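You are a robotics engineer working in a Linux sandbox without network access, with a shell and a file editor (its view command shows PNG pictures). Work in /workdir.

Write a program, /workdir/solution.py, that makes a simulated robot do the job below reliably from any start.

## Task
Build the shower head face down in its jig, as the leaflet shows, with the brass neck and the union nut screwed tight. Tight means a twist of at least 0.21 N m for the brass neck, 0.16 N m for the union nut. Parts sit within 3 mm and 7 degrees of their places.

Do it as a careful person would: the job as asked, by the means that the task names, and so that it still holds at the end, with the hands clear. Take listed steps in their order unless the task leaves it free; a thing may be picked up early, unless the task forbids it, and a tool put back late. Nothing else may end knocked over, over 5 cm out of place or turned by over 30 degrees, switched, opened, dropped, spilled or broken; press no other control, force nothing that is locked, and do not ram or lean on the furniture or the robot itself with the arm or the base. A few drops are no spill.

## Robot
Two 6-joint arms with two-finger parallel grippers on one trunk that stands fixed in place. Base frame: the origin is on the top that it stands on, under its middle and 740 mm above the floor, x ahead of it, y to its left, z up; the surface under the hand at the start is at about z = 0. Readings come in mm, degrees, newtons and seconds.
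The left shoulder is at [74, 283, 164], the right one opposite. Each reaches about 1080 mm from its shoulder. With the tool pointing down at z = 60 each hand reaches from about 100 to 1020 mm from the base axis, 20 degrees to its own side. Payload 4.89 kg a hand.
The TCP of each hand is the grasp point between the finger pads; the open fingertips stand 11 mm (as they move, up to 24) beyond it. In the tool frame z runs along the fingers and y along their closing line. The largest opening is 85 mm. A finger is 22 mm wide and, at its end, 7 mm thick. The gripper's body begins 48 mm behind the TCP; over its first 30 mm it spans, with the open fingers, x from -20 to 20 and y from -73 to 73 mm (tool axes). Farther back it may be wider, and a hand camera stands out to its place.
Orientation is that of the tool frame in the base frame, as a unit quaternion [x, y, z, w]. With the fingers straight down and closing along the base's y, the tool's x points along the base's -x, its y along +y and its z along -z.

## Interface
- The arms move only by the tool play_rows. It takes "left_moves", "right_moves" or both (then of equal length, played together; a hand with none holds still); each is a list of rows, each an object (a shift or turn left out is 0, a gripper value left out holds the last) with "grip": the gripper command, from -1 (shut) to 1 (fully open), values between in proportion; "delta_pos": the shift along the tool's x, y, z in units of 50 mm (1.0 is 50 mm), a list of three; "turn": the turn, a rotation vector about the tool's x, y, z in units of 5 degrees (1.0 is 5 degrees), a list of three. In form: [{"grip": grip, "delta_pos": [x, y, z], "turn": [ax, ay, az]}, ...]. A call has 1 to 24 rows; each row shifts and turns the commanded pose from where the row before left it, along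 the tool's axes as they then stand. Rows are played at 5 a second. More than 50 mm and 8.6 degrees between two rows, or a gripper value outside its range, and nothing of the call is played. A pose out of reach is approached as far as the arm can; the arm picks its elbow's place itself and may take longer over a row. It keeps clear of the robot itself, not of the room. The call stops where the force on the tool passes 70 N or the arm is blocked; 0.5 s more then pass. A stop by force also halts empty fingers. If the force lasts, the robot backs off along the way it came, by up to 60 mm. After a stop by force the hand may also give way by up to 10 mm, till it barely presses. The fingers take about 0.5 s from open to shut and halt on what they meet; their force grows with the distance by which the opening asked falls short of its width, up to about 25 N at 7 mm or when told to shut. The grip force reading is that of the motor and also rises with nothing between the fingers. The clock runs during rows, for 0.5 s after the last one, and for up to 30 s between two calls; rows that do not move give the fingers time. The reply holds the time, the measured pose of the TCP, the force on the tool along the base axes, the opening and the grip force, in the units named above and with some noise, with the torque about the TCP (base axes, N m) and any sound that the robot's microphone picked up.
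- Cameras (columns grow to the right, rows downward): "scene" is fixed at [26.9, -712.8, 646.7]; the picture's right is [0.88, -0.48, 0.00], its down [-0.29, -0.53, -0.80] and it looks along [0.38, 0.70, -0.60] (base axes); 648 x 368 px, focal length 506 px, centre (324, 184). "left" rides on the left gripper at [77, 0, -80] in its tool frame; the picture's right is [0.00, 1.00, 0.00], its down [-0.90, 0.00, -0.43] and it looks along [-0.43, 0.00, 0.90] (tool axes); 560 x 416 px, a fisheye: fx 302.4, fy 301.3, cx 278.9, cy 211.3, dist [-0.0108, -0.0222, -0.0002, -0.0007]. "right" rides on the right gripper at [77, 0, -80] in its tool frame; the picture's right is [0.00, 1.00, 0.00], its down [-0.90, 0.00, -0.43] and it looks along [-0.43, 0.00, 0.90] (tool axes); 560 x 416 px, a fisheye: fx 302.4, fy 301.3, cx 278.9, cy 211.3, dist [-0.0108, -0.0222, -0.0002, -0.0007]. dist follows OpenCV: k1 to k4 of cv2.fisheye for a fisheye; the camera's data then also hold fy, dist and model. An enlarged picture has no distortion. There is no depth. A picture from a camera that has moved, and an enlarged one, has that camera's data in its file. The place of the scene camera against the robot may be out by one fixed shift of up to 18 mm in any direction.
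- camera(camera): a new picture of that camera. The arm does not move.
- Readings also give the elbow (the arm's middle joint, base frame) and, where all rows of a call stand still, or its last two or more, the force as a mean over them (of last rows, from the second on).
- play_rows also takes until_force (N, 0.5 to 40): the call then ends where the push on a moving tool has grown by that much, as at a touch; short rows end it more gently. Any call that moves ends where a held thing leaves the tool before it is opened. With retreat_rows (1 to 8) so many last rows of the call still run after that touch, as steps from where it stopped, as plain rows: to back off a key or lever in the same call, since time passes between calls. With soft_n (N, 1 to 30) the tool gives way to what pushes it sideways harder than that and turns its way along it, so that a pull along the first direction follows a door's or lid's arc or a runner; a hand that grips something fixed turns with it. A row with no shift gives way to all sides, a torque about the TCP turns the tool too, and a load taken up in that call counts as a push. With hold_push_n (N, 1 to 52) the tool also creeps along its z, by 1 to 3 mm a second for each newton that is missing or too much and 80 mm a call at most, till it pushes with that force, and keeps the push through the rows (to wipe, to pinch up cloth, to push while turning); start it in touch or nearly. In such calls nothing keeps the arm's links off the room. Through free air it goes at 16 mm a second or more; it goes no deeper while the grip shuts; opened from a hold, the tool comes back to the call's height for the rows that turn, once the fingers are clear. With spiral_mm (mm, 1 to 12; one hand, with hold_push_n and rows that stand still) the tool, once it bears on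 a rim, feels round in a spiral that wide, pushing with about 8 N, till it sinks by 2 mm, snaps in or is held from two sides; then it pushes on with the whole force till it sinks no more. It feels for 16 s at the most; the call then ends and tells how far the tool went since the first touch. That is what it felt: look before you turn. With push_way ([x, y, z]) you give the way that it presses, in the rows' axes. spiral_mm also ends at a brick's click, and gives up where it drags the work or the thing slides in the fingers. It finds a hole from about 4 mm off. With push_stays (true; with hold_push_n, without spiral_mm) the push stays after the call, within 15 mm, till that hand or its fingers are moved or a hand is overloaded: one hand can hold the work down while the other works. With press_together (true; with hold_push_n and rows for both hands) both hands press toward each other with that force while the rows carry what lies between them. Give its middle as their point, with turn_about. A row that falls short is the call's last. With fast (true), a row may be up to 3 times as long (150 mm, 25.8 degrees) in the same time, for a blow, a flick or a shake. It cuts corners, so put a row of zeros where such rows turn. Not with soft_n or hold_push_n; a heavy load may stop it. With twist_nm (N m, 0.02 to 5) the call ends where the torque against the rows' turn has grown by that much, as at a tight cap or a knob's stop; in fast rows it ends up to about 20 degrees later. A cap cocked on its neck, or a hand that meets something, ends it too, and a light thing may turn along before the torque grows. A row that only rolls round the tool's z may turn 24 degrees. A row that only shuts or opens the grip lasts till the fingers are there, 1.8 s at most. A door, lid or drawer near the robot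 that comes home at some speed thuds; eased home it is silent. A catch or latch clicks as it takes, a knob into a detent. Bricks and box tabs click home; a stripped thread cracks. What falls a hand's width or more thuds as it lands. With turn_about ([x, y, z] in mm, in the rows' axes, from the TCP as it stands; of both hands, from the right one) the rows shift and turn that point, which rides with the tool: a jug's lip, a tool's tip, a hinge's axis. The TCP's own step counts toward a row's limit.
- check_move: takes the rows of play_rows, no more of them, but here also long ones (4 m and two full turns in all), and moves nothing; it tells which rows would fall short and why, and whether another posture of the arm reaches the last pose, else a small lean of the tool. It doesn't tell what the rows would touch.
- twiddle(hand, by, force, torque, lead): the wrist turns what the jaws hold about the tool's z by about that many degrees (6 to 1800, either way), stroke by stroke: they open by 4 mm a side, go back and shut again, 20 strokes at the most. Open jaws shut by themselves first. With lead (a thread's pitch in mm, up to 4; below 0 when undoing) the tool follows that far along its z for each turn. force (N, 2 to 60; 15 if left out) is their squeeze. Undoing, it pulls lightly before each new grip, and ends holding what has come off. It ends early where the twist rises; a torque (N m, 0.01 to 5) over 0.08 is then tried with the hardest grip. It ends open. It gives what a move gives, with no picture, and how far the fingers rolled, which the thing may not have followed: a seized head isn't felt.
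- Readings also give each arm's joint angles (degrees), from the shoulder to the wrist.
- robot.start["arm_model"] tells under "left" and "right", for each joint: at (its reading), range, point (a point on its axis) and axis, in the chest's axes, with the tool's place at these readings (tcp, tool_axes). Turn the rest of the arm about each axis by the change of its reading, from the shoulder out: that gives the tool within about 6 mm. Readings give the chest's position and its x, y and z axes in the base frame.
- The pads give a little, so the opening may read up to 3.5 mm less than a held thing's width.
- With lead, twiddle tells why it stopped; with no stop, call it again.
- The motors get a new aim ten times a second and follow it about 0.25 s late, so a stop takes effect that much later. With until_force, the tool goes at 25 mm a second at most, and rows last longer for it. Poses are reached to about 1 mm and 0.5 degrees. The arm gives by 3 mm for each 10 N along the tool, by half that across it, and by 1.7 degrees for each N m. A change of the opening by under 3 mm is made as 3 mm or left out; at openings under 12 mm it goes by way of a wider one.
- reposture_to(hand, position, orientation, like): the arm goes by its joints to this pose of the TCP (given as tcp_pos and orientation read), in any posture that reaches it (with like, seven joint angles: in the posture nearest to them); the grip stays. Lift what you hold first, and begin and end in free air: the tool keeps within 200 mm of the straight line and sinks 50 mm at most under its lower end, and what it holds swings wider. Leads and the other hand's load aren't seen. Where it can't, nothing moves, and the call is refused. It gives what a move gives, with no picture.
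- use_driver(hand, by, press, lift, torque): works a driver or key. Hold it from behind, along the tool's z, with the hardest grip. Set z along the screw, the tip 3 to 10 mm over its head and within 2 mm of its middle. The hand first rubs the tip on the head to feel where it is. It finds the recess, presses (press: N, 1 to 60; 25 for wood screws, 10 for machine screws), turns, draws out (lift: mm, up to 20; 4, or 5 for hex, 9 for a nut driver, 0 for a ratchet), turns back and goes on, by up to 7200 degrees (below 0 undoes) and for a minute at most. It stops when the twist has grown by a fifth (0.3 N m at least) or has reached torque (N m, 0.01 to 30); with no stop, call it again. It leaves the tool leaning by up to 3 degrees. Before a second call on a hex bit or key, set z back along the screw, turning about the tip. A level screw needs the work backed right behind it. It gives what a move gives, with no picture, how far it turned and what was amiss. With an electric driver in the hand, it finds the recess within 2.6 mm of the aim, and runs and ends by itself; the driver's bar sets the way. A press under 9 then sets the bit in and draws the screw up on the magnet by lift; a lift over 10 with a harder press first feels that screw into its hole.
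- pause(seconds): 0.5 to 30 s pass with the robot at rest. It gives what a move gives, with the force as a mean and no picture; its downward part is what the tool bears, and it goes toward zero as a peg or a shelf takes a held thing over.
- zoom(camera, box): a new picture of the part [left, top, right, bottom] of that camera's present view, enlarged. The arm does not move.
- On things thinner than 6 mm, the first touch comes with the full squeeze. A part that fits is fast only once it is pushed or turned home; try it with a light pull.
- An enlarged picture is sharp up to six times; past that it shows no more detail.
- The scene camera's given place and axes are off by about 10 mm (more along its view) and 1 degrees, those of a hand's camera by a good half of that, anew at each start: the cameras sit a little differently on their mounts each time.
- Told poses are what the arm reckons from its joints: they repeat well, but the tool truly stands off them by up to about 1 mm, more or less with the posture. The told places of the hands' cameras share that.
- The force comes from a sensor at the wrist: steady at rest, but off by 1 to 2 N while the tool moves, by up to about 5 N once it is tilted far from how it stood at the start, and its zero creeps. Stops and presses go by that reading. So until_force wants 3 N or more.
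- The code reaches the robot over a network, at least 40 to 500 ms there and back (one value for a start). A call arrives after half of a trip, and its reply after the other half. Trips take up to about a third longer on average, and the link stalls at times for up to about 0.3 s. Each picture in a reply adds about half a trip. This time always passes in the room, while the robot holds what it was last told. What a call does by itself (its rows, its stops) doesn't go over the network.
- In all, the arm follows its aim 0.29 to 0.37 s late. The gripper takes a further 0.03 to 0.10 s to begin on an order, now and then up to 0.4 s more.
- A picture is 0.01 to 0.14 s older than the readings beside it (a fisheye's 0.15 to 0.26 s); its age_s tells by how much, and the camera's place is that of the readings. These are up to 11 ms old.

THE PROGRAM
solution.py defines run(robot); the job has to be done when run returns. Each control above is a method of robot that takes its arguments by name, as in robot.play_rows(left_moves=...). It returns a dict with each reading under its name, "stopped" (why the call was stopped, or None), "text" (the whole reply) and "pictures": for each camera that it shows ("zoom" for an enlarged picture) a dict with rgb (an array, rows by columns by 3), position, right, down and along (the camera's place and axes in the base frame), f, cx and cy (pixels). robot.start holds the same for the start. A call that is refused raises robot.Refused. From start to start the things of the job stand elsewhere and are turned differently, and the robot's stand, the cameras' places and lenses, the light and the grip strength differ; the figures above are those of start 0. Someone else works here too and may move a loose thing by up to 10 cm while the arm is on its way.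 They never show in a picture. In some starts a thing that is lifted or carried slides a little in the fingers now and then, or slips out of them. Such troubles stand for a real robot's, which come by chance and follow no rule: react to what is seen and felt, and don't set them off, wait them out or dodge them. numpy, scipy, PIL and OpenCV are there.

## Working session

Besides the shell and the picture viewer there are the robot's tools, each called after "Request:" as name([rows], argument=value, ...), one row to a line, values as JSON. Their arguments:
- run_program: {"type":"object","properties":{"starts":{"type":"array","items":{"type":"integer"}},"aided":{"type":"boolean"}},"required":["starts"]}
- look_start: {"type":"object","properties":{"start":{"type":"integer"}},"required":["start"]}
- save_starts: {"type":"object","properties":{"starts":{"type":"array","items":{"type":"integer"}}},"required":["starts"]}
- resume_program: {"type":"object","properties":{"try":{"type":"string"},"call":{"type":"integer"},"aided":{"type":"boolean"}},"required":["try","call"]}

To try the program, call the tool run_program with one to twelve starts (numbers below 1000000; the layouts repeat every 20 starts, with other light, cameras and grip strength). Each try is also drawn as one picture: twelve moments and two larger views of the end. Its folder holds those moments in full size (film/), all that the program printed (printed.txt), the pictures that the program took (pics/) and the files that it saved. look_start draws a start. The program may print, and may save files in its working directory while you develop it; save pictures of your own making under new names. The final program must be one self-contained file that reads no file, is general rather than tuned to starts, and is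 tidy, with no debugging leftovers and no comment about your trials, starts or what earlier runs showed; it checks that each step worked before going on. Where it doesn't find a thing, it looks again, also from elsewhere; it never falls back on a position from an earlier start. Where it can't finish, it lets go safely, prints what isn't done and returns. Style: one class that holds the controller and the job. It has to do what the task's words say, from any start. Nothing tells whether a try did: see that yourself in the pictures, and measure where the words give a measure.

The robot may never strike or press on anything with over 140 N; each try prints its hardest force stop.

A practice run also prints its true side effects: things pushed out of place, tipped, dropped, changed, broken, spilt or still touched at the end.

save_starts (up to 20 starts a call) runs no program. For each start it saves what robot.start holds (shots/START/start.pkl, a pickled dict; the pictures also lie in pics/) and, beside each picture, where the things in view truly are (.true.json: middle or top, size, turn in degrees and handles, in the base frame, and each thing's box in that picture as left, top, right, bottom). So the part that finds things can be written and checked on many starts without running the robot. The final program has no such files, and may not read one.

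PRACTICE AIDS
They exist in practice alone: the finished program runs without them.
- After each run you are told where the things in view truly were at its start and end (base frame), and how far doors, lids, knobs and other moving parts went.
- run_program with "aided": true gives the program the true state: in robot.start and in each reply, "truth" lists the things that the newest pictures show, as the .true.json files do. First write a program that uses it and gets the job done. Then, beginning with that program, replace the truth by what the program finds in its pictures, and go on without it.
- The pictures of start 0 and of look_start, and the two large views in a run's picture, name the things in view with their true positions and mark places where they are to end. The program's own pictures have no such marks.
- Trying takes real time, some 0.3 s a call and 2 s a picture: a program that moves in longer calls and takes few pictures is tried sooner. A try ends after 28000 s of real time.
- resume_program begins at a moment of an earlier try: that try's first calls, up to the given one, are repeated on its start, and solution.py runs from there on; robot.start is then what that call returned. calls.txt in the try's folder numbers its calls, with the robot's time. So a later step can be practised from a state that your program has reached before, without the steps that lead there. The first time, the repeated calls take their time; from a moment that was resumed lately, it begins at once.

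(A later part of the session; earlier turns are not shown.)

View /workdir/tmp/m.png

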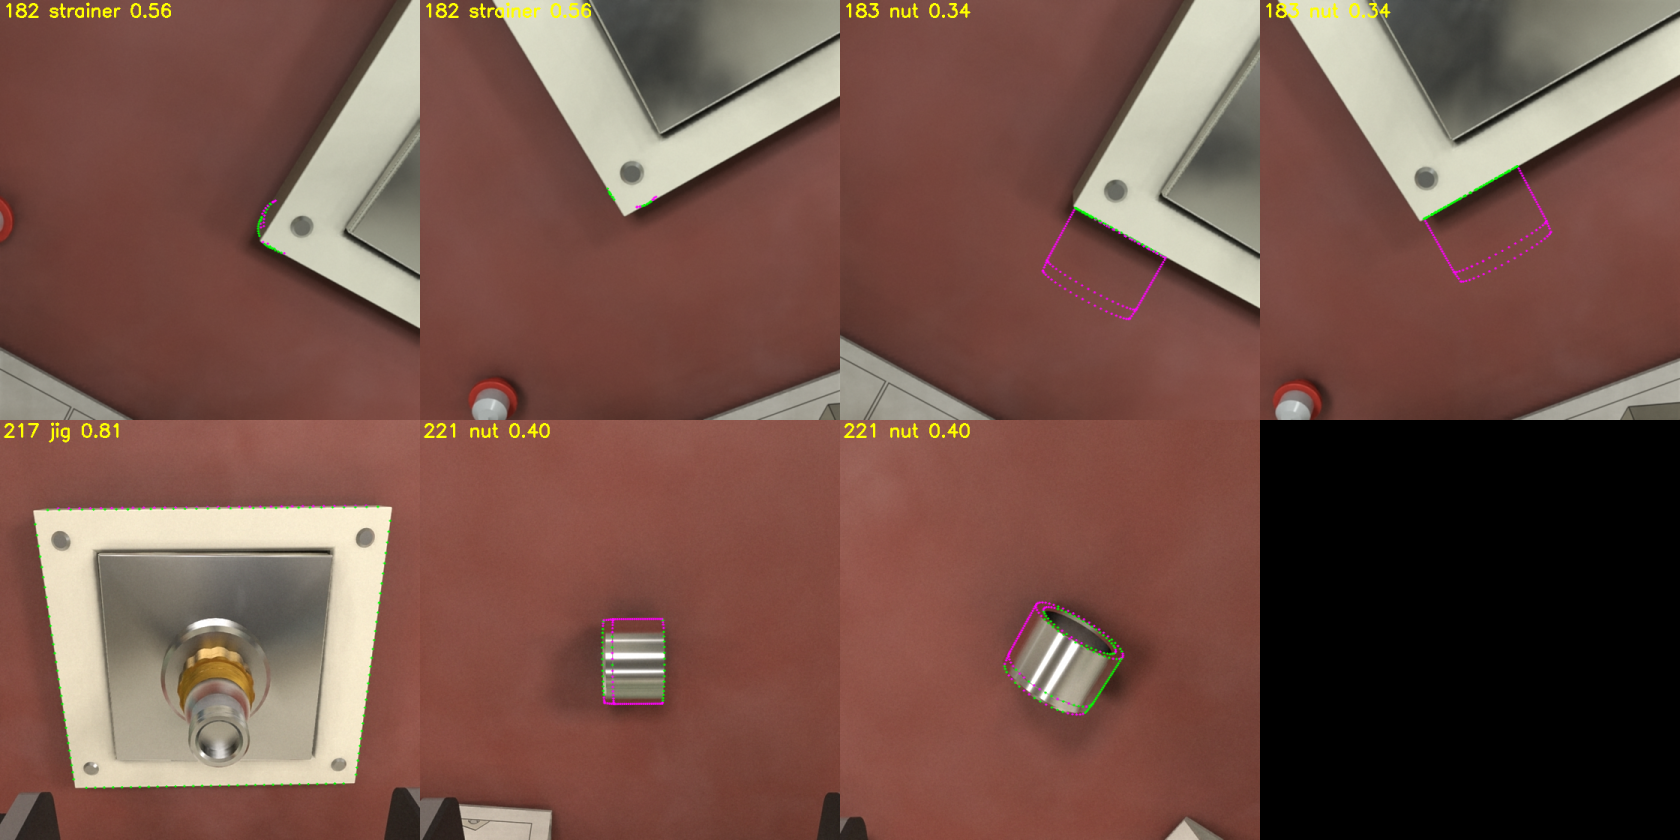

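```bash
cd /workdir && wc -l dev/sol.py && sed -n 1,420p dev/sol.py
```

```text
1198 dev/sol.py
"""Builds the shower head face down in its jig.

The hand cameras find the jig, the leaflet and the parts by fitting models of their edges to enlarged pictures.
Each part is taken by the nearer hand, measured in the fingers, lined up over the jig, pressed home and inspected.
A part that can't be taken from straight above, or that has fallen over, is first stood on a free spot.
Lengths are in mm, angles in degrees, and poses are 4 x 4 matrices in the base frame.
"""
from contextlib import suppress
from itertools import chain

import cv2
import numpy as np
from numpy.linalg import inv, norm
from scipy import ndimage
from scipy.optimize import least_squares
from scipy.spatial.transform import Rotation

# The parts in the leaflet's order.  Heights are those of the part's foot over the table: `entry` where it may first
# meet what is built, `rest` where a push leaves it and `seat` where it ends.  `tip` is the height of the fingertips
# over the foot, `width` the opening they hold it with, `waist` the height at which it is held when it has fallen
# over, and `twist` how tight it is screwed (N m).
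PARTS = {
    "plate": dict(label="spray plate", entry=17, rest=12, seat=12, tip=11.5, width=18),
    "mat": dict(label="nozzle mat", entry=50.5, rest=15, seat=15, tip=4, width=28),
    "cover": dict(label="chrome cover", entry=50.5, rest=20.3, seat=20.3, tip=9.5, width=48),
    "neck": dict(label="brass neck", entry=50.5, rest=46.7, seat=42, tip=2.5, width=31.5, waist=12, twist=0.21),
    "limiter": dict(label="flow limiter", entry=65, rest=56, seat=56, tip=9.7, width=13.6, waist=11.5),
    "ball": dict(label="swivel ball", entry=73, rest=64.5, seat=64.5, tip=16.4, width=20.1, waist=27),
    "nut": dict(label="union nut", entry=97.5, rest=61.7, seat=57, tip=4, width=37.7, waist=13, twist=0.16),
    "strainer": dict(label="inlet strainer", entry=97.5, rest=90, seat=90, tip=10.2, width=13.3, waist=11),
}
SQUARE_PARTS = ("plate", "mat", "cover")
THREAD_PITCH = 1.5

# Half sections, with the origin in the middle of the foot.  `round` is turned about z and `square` is swept round
# a square (`longer` along y); each lists (radius or half width, height, mark).  A corner marked 1 shows as an edge,
# one marked 2 only when the part has fallen over.  `dots` gives the height and radius of the nozzles.
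SHAPES = {
    "jig": dict(square=[(0, 0, 0), (68.2, 0, 1), (68.2, 17, 1), (0, 17, 0)], longer=7.0),
    "plate": dict(round=[(0, 3, 0), (9, 3, 0), (9, 37, 1), (7.6, 38.5, 1), (0, 38.5, 0)],
                  square=[(0, 0, 0), (50, 0, 0), (50, 7.6, 1), (47.7, 7.6, 1), (46, 3, 0), (0, 3, 0)],
                  dots=(3.2, 1.75)),
    "mat": dict(round=[(9.5, 0, 0), (15, 0, 0), (15, 12.5, 1), (14, 13.5, 0), (9.5, 13.5, 1)],
                square=[(15, 0, 0), (45.6, 0, 0), (45.6, 3, 1), (15, 3, 0)], dots=(3.1, 1.9)),
    "cover": dict(round=[(9.5, 0, 0), (24, 0, 0), (24, 19.6, 1), (22, 21.6, 1), (9.5, 21.6, 1)],
                  square=[(24, 0, 0), (50, 0, 0), (50, 2, 1), (24, 2, 0)]),
    "neck": dict(round=[(0, 12, 0), (8.8, 12, 0), (8.8, 1.3, 0), (10.2, 0, 2), (15.5, 0, 2), (15.5, 9, 2),
                        (15.5, 13, 2), (13.9, 13.5, 0), (13.9, 22, 1), (12.9, 23, 1), (8.6, 23, 1), (7.4, 21.8, 1),
                        (7.4, 14, 0), (0, 14, 0)]),
    "limiter": dict(round=[(0, 0, 0), (6, 0, 2), (7, 1, 1), (7, 3.2, 1), (7, 4.8, 1), (7, 16, 1), (6, 17, 1),
                           (4, 17.2, 1), (0, 17.2, 0)]),
    "ball": dict(round=[(0, 12, 0), (8.5, 12, 0), (8.5, 0, 2), (9.4, 0, 2), (11.3, 2.9, 0), (12.4, 6.6, 0),
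                        (12.4, 9.8, 0), (11.5, 13, 0), (10, 15.5, 1), (10, 26.5, 0), (10.4, 26.7, 1), (10.4, 32.1, 1),
                        (9.5, 33, 1), (8.1, 33, 1), (7, 31.8, 1), (7, 24.5, 0), (0, 24.5, 0)]),
    "nut": dict(round=[(14, 1, 0), (15.2, 0, 2), (18.3, 0, 2), (18.3, 21, 2), (18, 24, 0), (17.9, 25, 1), (11, 25, 1),
                       (11, 23, 0), (14, 20, 0)]),
    "strainer": dict(round=[(0, 0, 0), (6, 0, 2), (6.6, 1, 1), (6.6, 7.4, 2), (10, 7.4, 1), (10, 9.6, 1), (7, 10, 1),
                            (7, 17, 1), (4, 20, 1), (0, 20, 0)]),
}
FALLEN = 45  # the tilt from which a part counts as fallen over
GOOD_FIT = 0.36  # the share of a model's outline that has to be found in the picture

SIDES = {"left": 1, "right": -1}
WRIST_LENGTH = 242  # from the TCP back to the middle of the wrist
ARM_OFFSET = 137  # from the plane that an arm swings in to its wrist and shoulder
NEAREST_WRIST = 268  # the least distance of a wrist from its arm's base
LEANS = (-42, 60)  # how far the hand can lean with its fingertips at the table
CARRY_HEIGHT = 52
SURVEY_HEIGHT = 340
SURVEY_VIEWS = ((400, 60, 12), (420, 340, 12), (260, 150, 20), (380, 400, 35))  # x, y to the hand's side, lean
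PARKING = (380, 400)
MOST_TROUBLES = 20

CELL = 2.0
PLAN = np.stack(np.meshgrid(np.arange(-100, 760, CELL), np.arange(-760, 760, CELL), [8.0], indexing="ij"), -1)[:, :, 0]


def frame(position=(0, 0, 0), turn=(0, 0, 0)):
    """The pose with this position and rotation vector; stacks of them give a stack of poses."""
    position, turn = np.broadcast_arrays(np.asarray(position, float), np.asarray(turn, float))
    pose = np.tile(np.eye(4), position.shape[:-1] + (1, 1))
    pose[..., :3, :3] = Rotation.from_rotvec(turn.copy(), degrees=True).as_matrix()
    pose[..., :3, 3] = position
    return pose


def as_pose(step):
    return frame(step[..., :3], step[..., 3:])


def as_step(pose):
    return np.r_[pose[:3, 3], Rotation.from_matrix(pose[:3, :3]).as_rotvec(degrees=True)]


def apply(pose, points):
    shift = pose[..., None, :3, 3] if pose.ndim > 2 else pose[:3, 3]
    return np.asarray(points, float) @ np.swapaxes(pose[..., :3, :3], -1, -2) + shift


def raised(pose, height):
    return frame((0, 0, height)) @ pose


def wrap(angle, period=360):
    return (angle + period / 2) % period - period / 2


def heading_of(pose):
    """The direction at right angles to the pose's y axis, seen from above."""
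    return np.degrees(np.arctan2(-pose[0, 1], pose[1, 1]))


def tilt_of(pose):
    return np.degrees(np.arccos(np.clip(pose[2, 2], -1, 1)))


def hand_pose(position, heading=0.0, lean=0.0):
    """A tool pose with a level closing line; the wrist leans toward the heading, and the camera sits opposite."""
    return frame(position, (0, 0, heading)) @ frame(turn=(0, 180 + lean, 0))


def lean_of(tool):
    fingers = (frame(turn=(0, 0, -heading_of(tool))) @ tool)[:3, 2]
    return np.degrees(np.arctan2(-fingers[0], -fingers[2]))


def tip_reach(width):
    """How far the fingertips stand beyond the TCP at this opening."""
    return np.sqrt(57.2 ** 2 - (width / 2 - 5) ** 2) - 32.4


def prism(pose, low, high, half=(0, 0), radius=0):
    """A solid between two heights of a pose; its section is a rectangle grown by a radius."""
    return pose @ frame((0, 0, (low + high) / 2)), np.array([*half, (high - low) / 2], float), radius


def rod(start, end, radius):
    way = np.subtract(end, start, dtype=float)
    turn = Rotation.align_vectors([way], [(0, 0, 1)])[0].as_rotvec(degrees=True)
    return prism(frame(start, turn), 0, norm(way), radius=radius)


def distance(points, solids):
    """From each point to the nearest solid; below zero inside one."""
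    nearest = np.full(points.shape[:-1], np.inf)
    for pose, half, radius in solids:
        beyond = np.abs(apply(inv(pose), points)) - half
        across = norm(np.maximum(beyond[..., :2], 0), axis=-1) + np.minimum(beyond[..., :2].max(-1), 0) - radius
        gap = np.hypot(np.maximum(across, 0), np.maximum(beyond[..., 2], 0))
        nearest = np.minimum(nearest, gap + np.minimum(np.maximum(across, beyond[..., 2]), 0))
    return nearest


def extent(name, kind=None):
    """The greatest radius (or half width) and height of a shape, or of one kind of its sections."""
    return np.max([corner[:2] for key in ([kind] if kind else ("round", "square"))
                   for corner in SHAPES[name].get(key, [])], axis=0)


def sample(image, pixels):
    pixels = pixels.astype(np.float32)
    return cv2.remap(image, pixels[..., 0], pixels[..., 1], cv2.INTER_LINEAR, borderMode=cv2.BORDER_REPLICATE)


def project(view, points):
    local = (points - view["pose"][:3, 3]) @ view["pose"][:3, :3]
    if view["dist"] is None:
        return local[..., :2] / np.maximum(local[..., 2:], 1) * view["focal"] + view["centre"]
    off = np.maximum(norm(local[..., :2], axis=-1, keepdims=True), 1e-9)
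    angle = np.arctan2(off, local[..., 2:])
    bent = angle * np.polyval([*view["dist"][::-1], 1], np.minimum(angle, 1.3) ** 2)
    return local[..., :2] / off * bent * view["focal"] + view["centre"]


class ShowerHeadBuilder:
    """The controller and the job.  A step that went wrong raises InterruptedError and is tried again;
    RuntimeError means that the job can't go on."""

    def __init__(self, robot):
        self.robot = robot
        self.readings = dict(robot.start)
        self.bases = {hand: np.array(robot.start["arm_model"][hand]["point"][0][:2], float) for hand in SIDES}
        self.mounts = {hand: np.eye(4) for hand in SIDES}  # each camera's true pose in its told one
        self.lenses = {}  # each hand camera's latest whole view
        self.sections = {}
        self.jig = None
        self.furniture = [prism(frame(), 0, 52, radius=53), prism(frame(), 50, 85, (48, 24)),
                          prism(frame((-27, 0, 0)), 83, 106, (113, 30)), rod((15, 0, 100), (-110, 0, 600), 24),
                          *[prism(frame((*base, 0)), 0, 230, radius=76) for base in self.bases.values()]]
        self.loose = {}  # the pose of each part that is known to lie somewhere
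        self.fit_quality = {}
        self.last_seen = {}
        self.built = {}
        self.jig_views = {}  # by the number of parts built: the hand that last looked at the jig, and its views
        self.shaken = False  # whether something went wrong since the top of what is built was last seen
        self.hand = "right"  # the hand at work
        self.held = None  # the name of the part in that hand, and its pose in the tool frame

    # ---------------------------------------------------------------- the robot's controls

    def call(self, control, **arguments):
        try:
            reply = getattr(self.robot, control)(**arguments)
        except self.robot.Refused as refusal:
            raise InterruptedError(f"{control} was refused: {refusal}") from refusal
        self.readings.update(reply)
        return reply

    def reading(self, name):
        return self.readings[f"{self.hand}_{name}"]

    def tool(self, hand=None):
        hand = hand or self.hand
        turn = Rotation.from_quat(self.readings[f"{hand}_orientation"]).as_rotvec(degrees=True)
        return frame(self.readings[f"{hand}_tcp_pos"], turn)

    def play(self, rows, **options):
        """Plays rows on the working hand, and tells whether they ended early at a touch that was asked for."""
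        for first in range(0, len(rows), 24):
            stopped = self.call("play_rows", **{f"{self.hand}_moves": rows[first:first + 24]}, **options)["stopped"]
            self.check_hold(stopped)
            if stopped and not options:
                raise InterruptedError(stopped)
            if stopped:
                return True
        return False

    def check_hold(self, stopped=None):
        if self.held and (self.reading("width") < 6 or "left the tool" in (stopped or "")):
            self.last_seen[self.held[0]] = (self.tool() @ self.held[1])[:3, 3]
            self.held = None
            raise InterruptedError("it slipped out of the fingers")

    def rows_through(self, poses, pace, turn=8):
        rows, last = [], self.tool()
        for pose in poses:
            start, step = last, as_step(inv(last) @ pose)
            count = int(np.ceil(max(norm(step[:3]) / pace, norm(step[3:]) / turn, 1)))
            for share in np.arange(1, count + 1) / count:
                reached = start @ as_pose(step * share)
                row, last = as_step(inv(last) @ reached), reached
                rows.append({"delta_pos": (row[:3] / 50).tolist(), "turn": (row[3:] / 5).tolist()})
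        return rows

    def move(self, *poses, pace=30):
        self.play(self.rows_through(poses, pace) + [{}])
        if norm((inv(self.tool()) @ poses[-1])[:3, 3]) > 8:
            raise InterruptedError("the arm fell short of its goal")

    def rise(self, height):
        self.move(raised(self.tool(), height), pace=20)

    def feel_to(self, pose, force=4):
        """Goes to a pose, gently; gives the distance that was left where something was touched."""
        touched = self.play(self.rows_through([pose], 4), until_force=force)
        return norm((inv(self.tool()) @ pose)[:3, 3]) if touched else 0.0

    def grip(self, width):
        self.play([{"grip": float(np.clip(width / 42.5 - 1, -1, 1))}])

    def let_go(self):
        name, held = self.held
        self.held = None
        self.last_seen[name] = apply(self.tool() @ held, (0, 0, extent(name)[1] / 2))
        self.grip(self.reading("width") + 16)
        self.rise(45)

    # ---------------------------------------------------------------- moving clear of things

    def solids_of(self, name, pose):
        solids = []
        if "round" in SHAPES[name]:
            radius, height = extent(name, "round")
            solids.append(prism(pose, 0, height, radius=radius + 1))
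        if "square" in SHAPES[name]:
            half, height = extent(name, "square")
            solids.append(prism(pose, 0, height, (half, half + SHAPES[name].get("longer", 0))))
        return solids

    def obstacles(self, without=()):
        things = {"jig": self.jig, **self.built, **self.loose}
        return self.furniture + [solid for name, pose in things.items() if pose is not None and name not in without
                                 for solid in self.solids_of(name, pose)]

    @staticmethod
    def hull_of(name):
        """Points on the outside of a part, in its own frame."""
        angle = np.radians(np.arange(0, 360, 15))
        circle = np.c_[np.cos(angle), np.sin(angle)]
        outlines = {"round": circle, "square": circle / np.abs(circle).max(1, keepdims=True)}
        return np.vstack([np.c_[outline * size, np.full(len(angle), z)] for kind, outline in outlines.items()
                          for size, z, _ in SHAPES[name].get(kind, [])])

    def spheres(self, width):
        """The hand at this opening, with what it holds, as spheres (x, y, z, radius) in the tool frame."""
        tip, half = tip_reach(width), width / 2
        spheres = [(x, side * (half + 4 + 0.25 * back), tip - back, 4 + 0.1 * back)
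                   for x in (-7, 0, 7) for side in (-1, 1) for back in (4, 12, 20, 28, 38)]
        spheres += [(x, y * min(half + out, 66), z, 11) for x in (-9, 9) for y in (-1, -0.6, -0.2, 0.2, 0.6, 1)
                    for out, z in ((18, -28), (36, -45), (45, -60), (45, -76))]
        spheres += [(x, y, -100, 20) for x in (-38, 55, 80) for y in (-10, 10)]
        spheres += [(0, 0, -z, 40 if z < 200 else 56) for z in range(105, 300, 25)]
        if self.held:
            spheres += [(*point, 0) for point in apply(self.held[1], self.hull_of(self.held[0]))]
        return np.array(spheres)

    @staticmethod
    def clearances(poses, spheres, solids):
        return (distance(apply(np.array(poses), spheres[:, :3]), solids) - spheres[:, 3]).min(-1)

    @staticmethod
    def lowest(pose, spheres):
        return (apply(pose, spheres[:, :3])[:, 2] - spheres[:, 3]).min()

    def bearing(self, hand, radius, azimuth):
        """The direction that an arm points in when its wrist stands at this place round its base."""
        return azimuth + SIDES[hand] * np.degrees(np.arcsin(min(ARM_OFFSET / radius, 1)))

    def posture(self, hand, tool):
        """The radius and azimuth of the wrist round its base, and the roll and lean of the tool."""
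        x, y = apply(tool, (0, 0, -WRIST_LENGTH))[:2] - self.bases[hand]
        radius, azimuth = np.hypot(x, y), np.degrees(np.arctan2(y, x))
        return np.array([radius, azimuth, wrap(heading_of(tool) - self.bearing(hand, radius, azimuth)), lean_of(tool)])

    def route(self, goal, spheres, floor, bulge):
        """Tool poses up from where it is, round the arm's base with everything above `floor`, and down to the goal."""
        start = self.tool()
        first, last = self.posture(self.hand, start), self.posture(self.hand, goal)
        change = np.abs(last - first)
        length = np.hypot(change[0] + 2 * abs(bulge), np.radians(change[1]) * max(first[0], last[0]))
        crossing = []
        for share in np.linspace(0, 1, int(max(length / 20, (change[1:].sum()) / 6)) + 2):
            radius, azimuth, roll, lean = first + share * (last - first)
            radius = max(radius + bulge * np.sin(np.pi * share), min(first[0], last[0], NEAREST_WRIST))
            wrist = self.bases[self.hand] + radius * np.array([np.cos(np.radians(azimuth)), np.sin(np.radians(azimuth))])
            pose = hand_pose((*wrist, 0), self.bearing(self.hand, radius, azimuth) + roll, lean)
            pose = pose @ frame((0, 0, WRIST_LENGTH))
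            ramps = [end[2, 3] - max(norm(end[:2, 3] - pose[:2, 3]) - 90, 0) for end in (start, goal)]
            crossing.append(raised(pose, max(floor - self.lowest(pose, spheres), max(ramps) - pose[2, 3])))
        up, down = (np.arange(0, over[2, 3] - end[2, 3], 20) for end, over in ((start, crossing[0]), (goal, crossing[-1])))
        return [raised(start, z) for z in up] + crossing + [raised(goal, z) for z in down[:0:-1]] + [goal]

    def in_reach(self, poses):
        picked = [poses[k] for k in np.unique(np.linspace(0, len(poses) - 1, 22).round().astype(int))]
        rows = self.rows_through(picked, pace=2000, turn=180)
        return "every row is in reach" in self.call("check_move", **{f"{self.hand}_moves": rows})["text"]

    def travel(self, goal, then=()):
        """Takes the lowest clear way to a goal from which the poses `then` are in reach; False if there is none."""
        spheres, solids, refused = self.spheres(self.reading("width")), self.obstacles(), 0
        for floor in CARRY_HEIGHT + np.array([0, 25, 60, 120, 240]):
            for bulge in (0, -60, 60, -130, 130):
                way = self.route(goal, spheres, floor, bulge)
                room = self.clearances(way, spheres, solids)
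                away = [norm(np.array(way)[:, :2, 3] - end[:2, 3], axis=1) for end in (way[0], goal)]
                if (room < np.minimum(np.minimum(room[0] + 0.1 * away[0], room[-1] + 0.1 * away[1]) - 1.5, 11)).any():
                    continue
                if self.in_reach(way + list(then)):
                    self.move(*way[1:])
                    return True
                refused += 1
                if refused == 3:
                    return False
        return False

    def travel_to_best(self, options, hover=0):
        """Goes to `hover` above the cheapest of these (cost, tool pose) that can be reached, and gives that pose."""
        for cost, pose in sorted(options, key=lambda option: option[0])[:20]:
            if cost < np.inf and self.travel(raised(pose, hover), [pose]):
                return pose
        raise InterruptedError("the hand found no clear way")

    def cost_of(self, poses, spheres, solids):
        """How awkward a tool pose is, with the others on its way in; infinite where it can't be taken."""
        radius, _, roll, _ = self.posture(self.hand, poses[0])
        if radius < NEAREST_WRIST or abs(roll) > 160:
            return np.inf
        room = self.clearances(poses, spheres, solids).min()
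        cramped = 4 * max(14 - room, 0) + 30 * max(5 - room, 0) + max(290 - radius, 0) / 2
        return np.inf if room < 1 else cramped + abs(roll) / 15 + max(abs(roll) - 130, 0)

    def go_above(self, place, distance, headings, leans=(0, 20, 35)):
        """Points the hand down at a place from this far away, in the handiest of these headings and leans."""
        spheres, solids = self.spheres(self.reading("width")), self.obstacles()
        poses = [hand_pose(place, heading, lean) @ frame((0, 0, -distance)) for heading in headings for lean in leans]
        self.travel_to_best([(self.cost_of([pose], spheres, solids) + 3 * lean_of(pose), pose) for pose in poses])

    def use_nearer_hand(self, point):
        self.use("left" if point[1] > 0 else "right")

    def park(self):
        goal = hand_pose((PARKING[0], SIDES[self.hand] * PARKING[1], SURVEY_HEIGHT))
        if norm(goal[:3, 3] - self.tool()[:3, 3]) > 30:
            self.travel_to_best([(0, goal)])

    def use(self, hand):
        if hand != self.hand:
            self.park()
            self.hand = hand

    # ---------------------------------------------------------------- fitting models to pictures

    def view_of(self, picture):
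        axes = np.column_stack([picture[key] for key in ("right", "down", "along")])
        told = frame(picture["position"], Rotation.from_matrix(axes).as_rotvec(degrees=True))
        return dict(rgb=picture["rgb"].astype(np.float32), told=told, pose=told @ self.mounts[self.hand],
                    focal=np.array([picture["f"], picture.get("fy", picture["f"])]), dist=picture.get("dist"),
                    centre=np.array([picture["cx"], picture["cy"]]), tool=self.tool(), width=self.reading("width"))

    def picture(self):
        self.lenses[self.hand] = self.view_of(self.call("camera", camera=self.hand)["pictures"][self.hand])
        return self.lenses[self.hand]

    def zoom(self, points):
        """An enlarged view that holds these points."""
        lens = self.lenses[self.hand]
        now = dict(lens, pose=self.tool() @ inv(lens["tool"]) @ lens["told"] @ self.mounts[self.hand])
        pixels, size = project(now, np.asarray(points)), np.array(lens["rgb"].shape[1::-1])
        half = np.clip(np.ptp(pixels, axis=0).max() / 2 + 4, 36, size.min() / 2)
        middle = np.clip((pixels.min(0) + pixels.max(0)) / 2, half, size - half)
```

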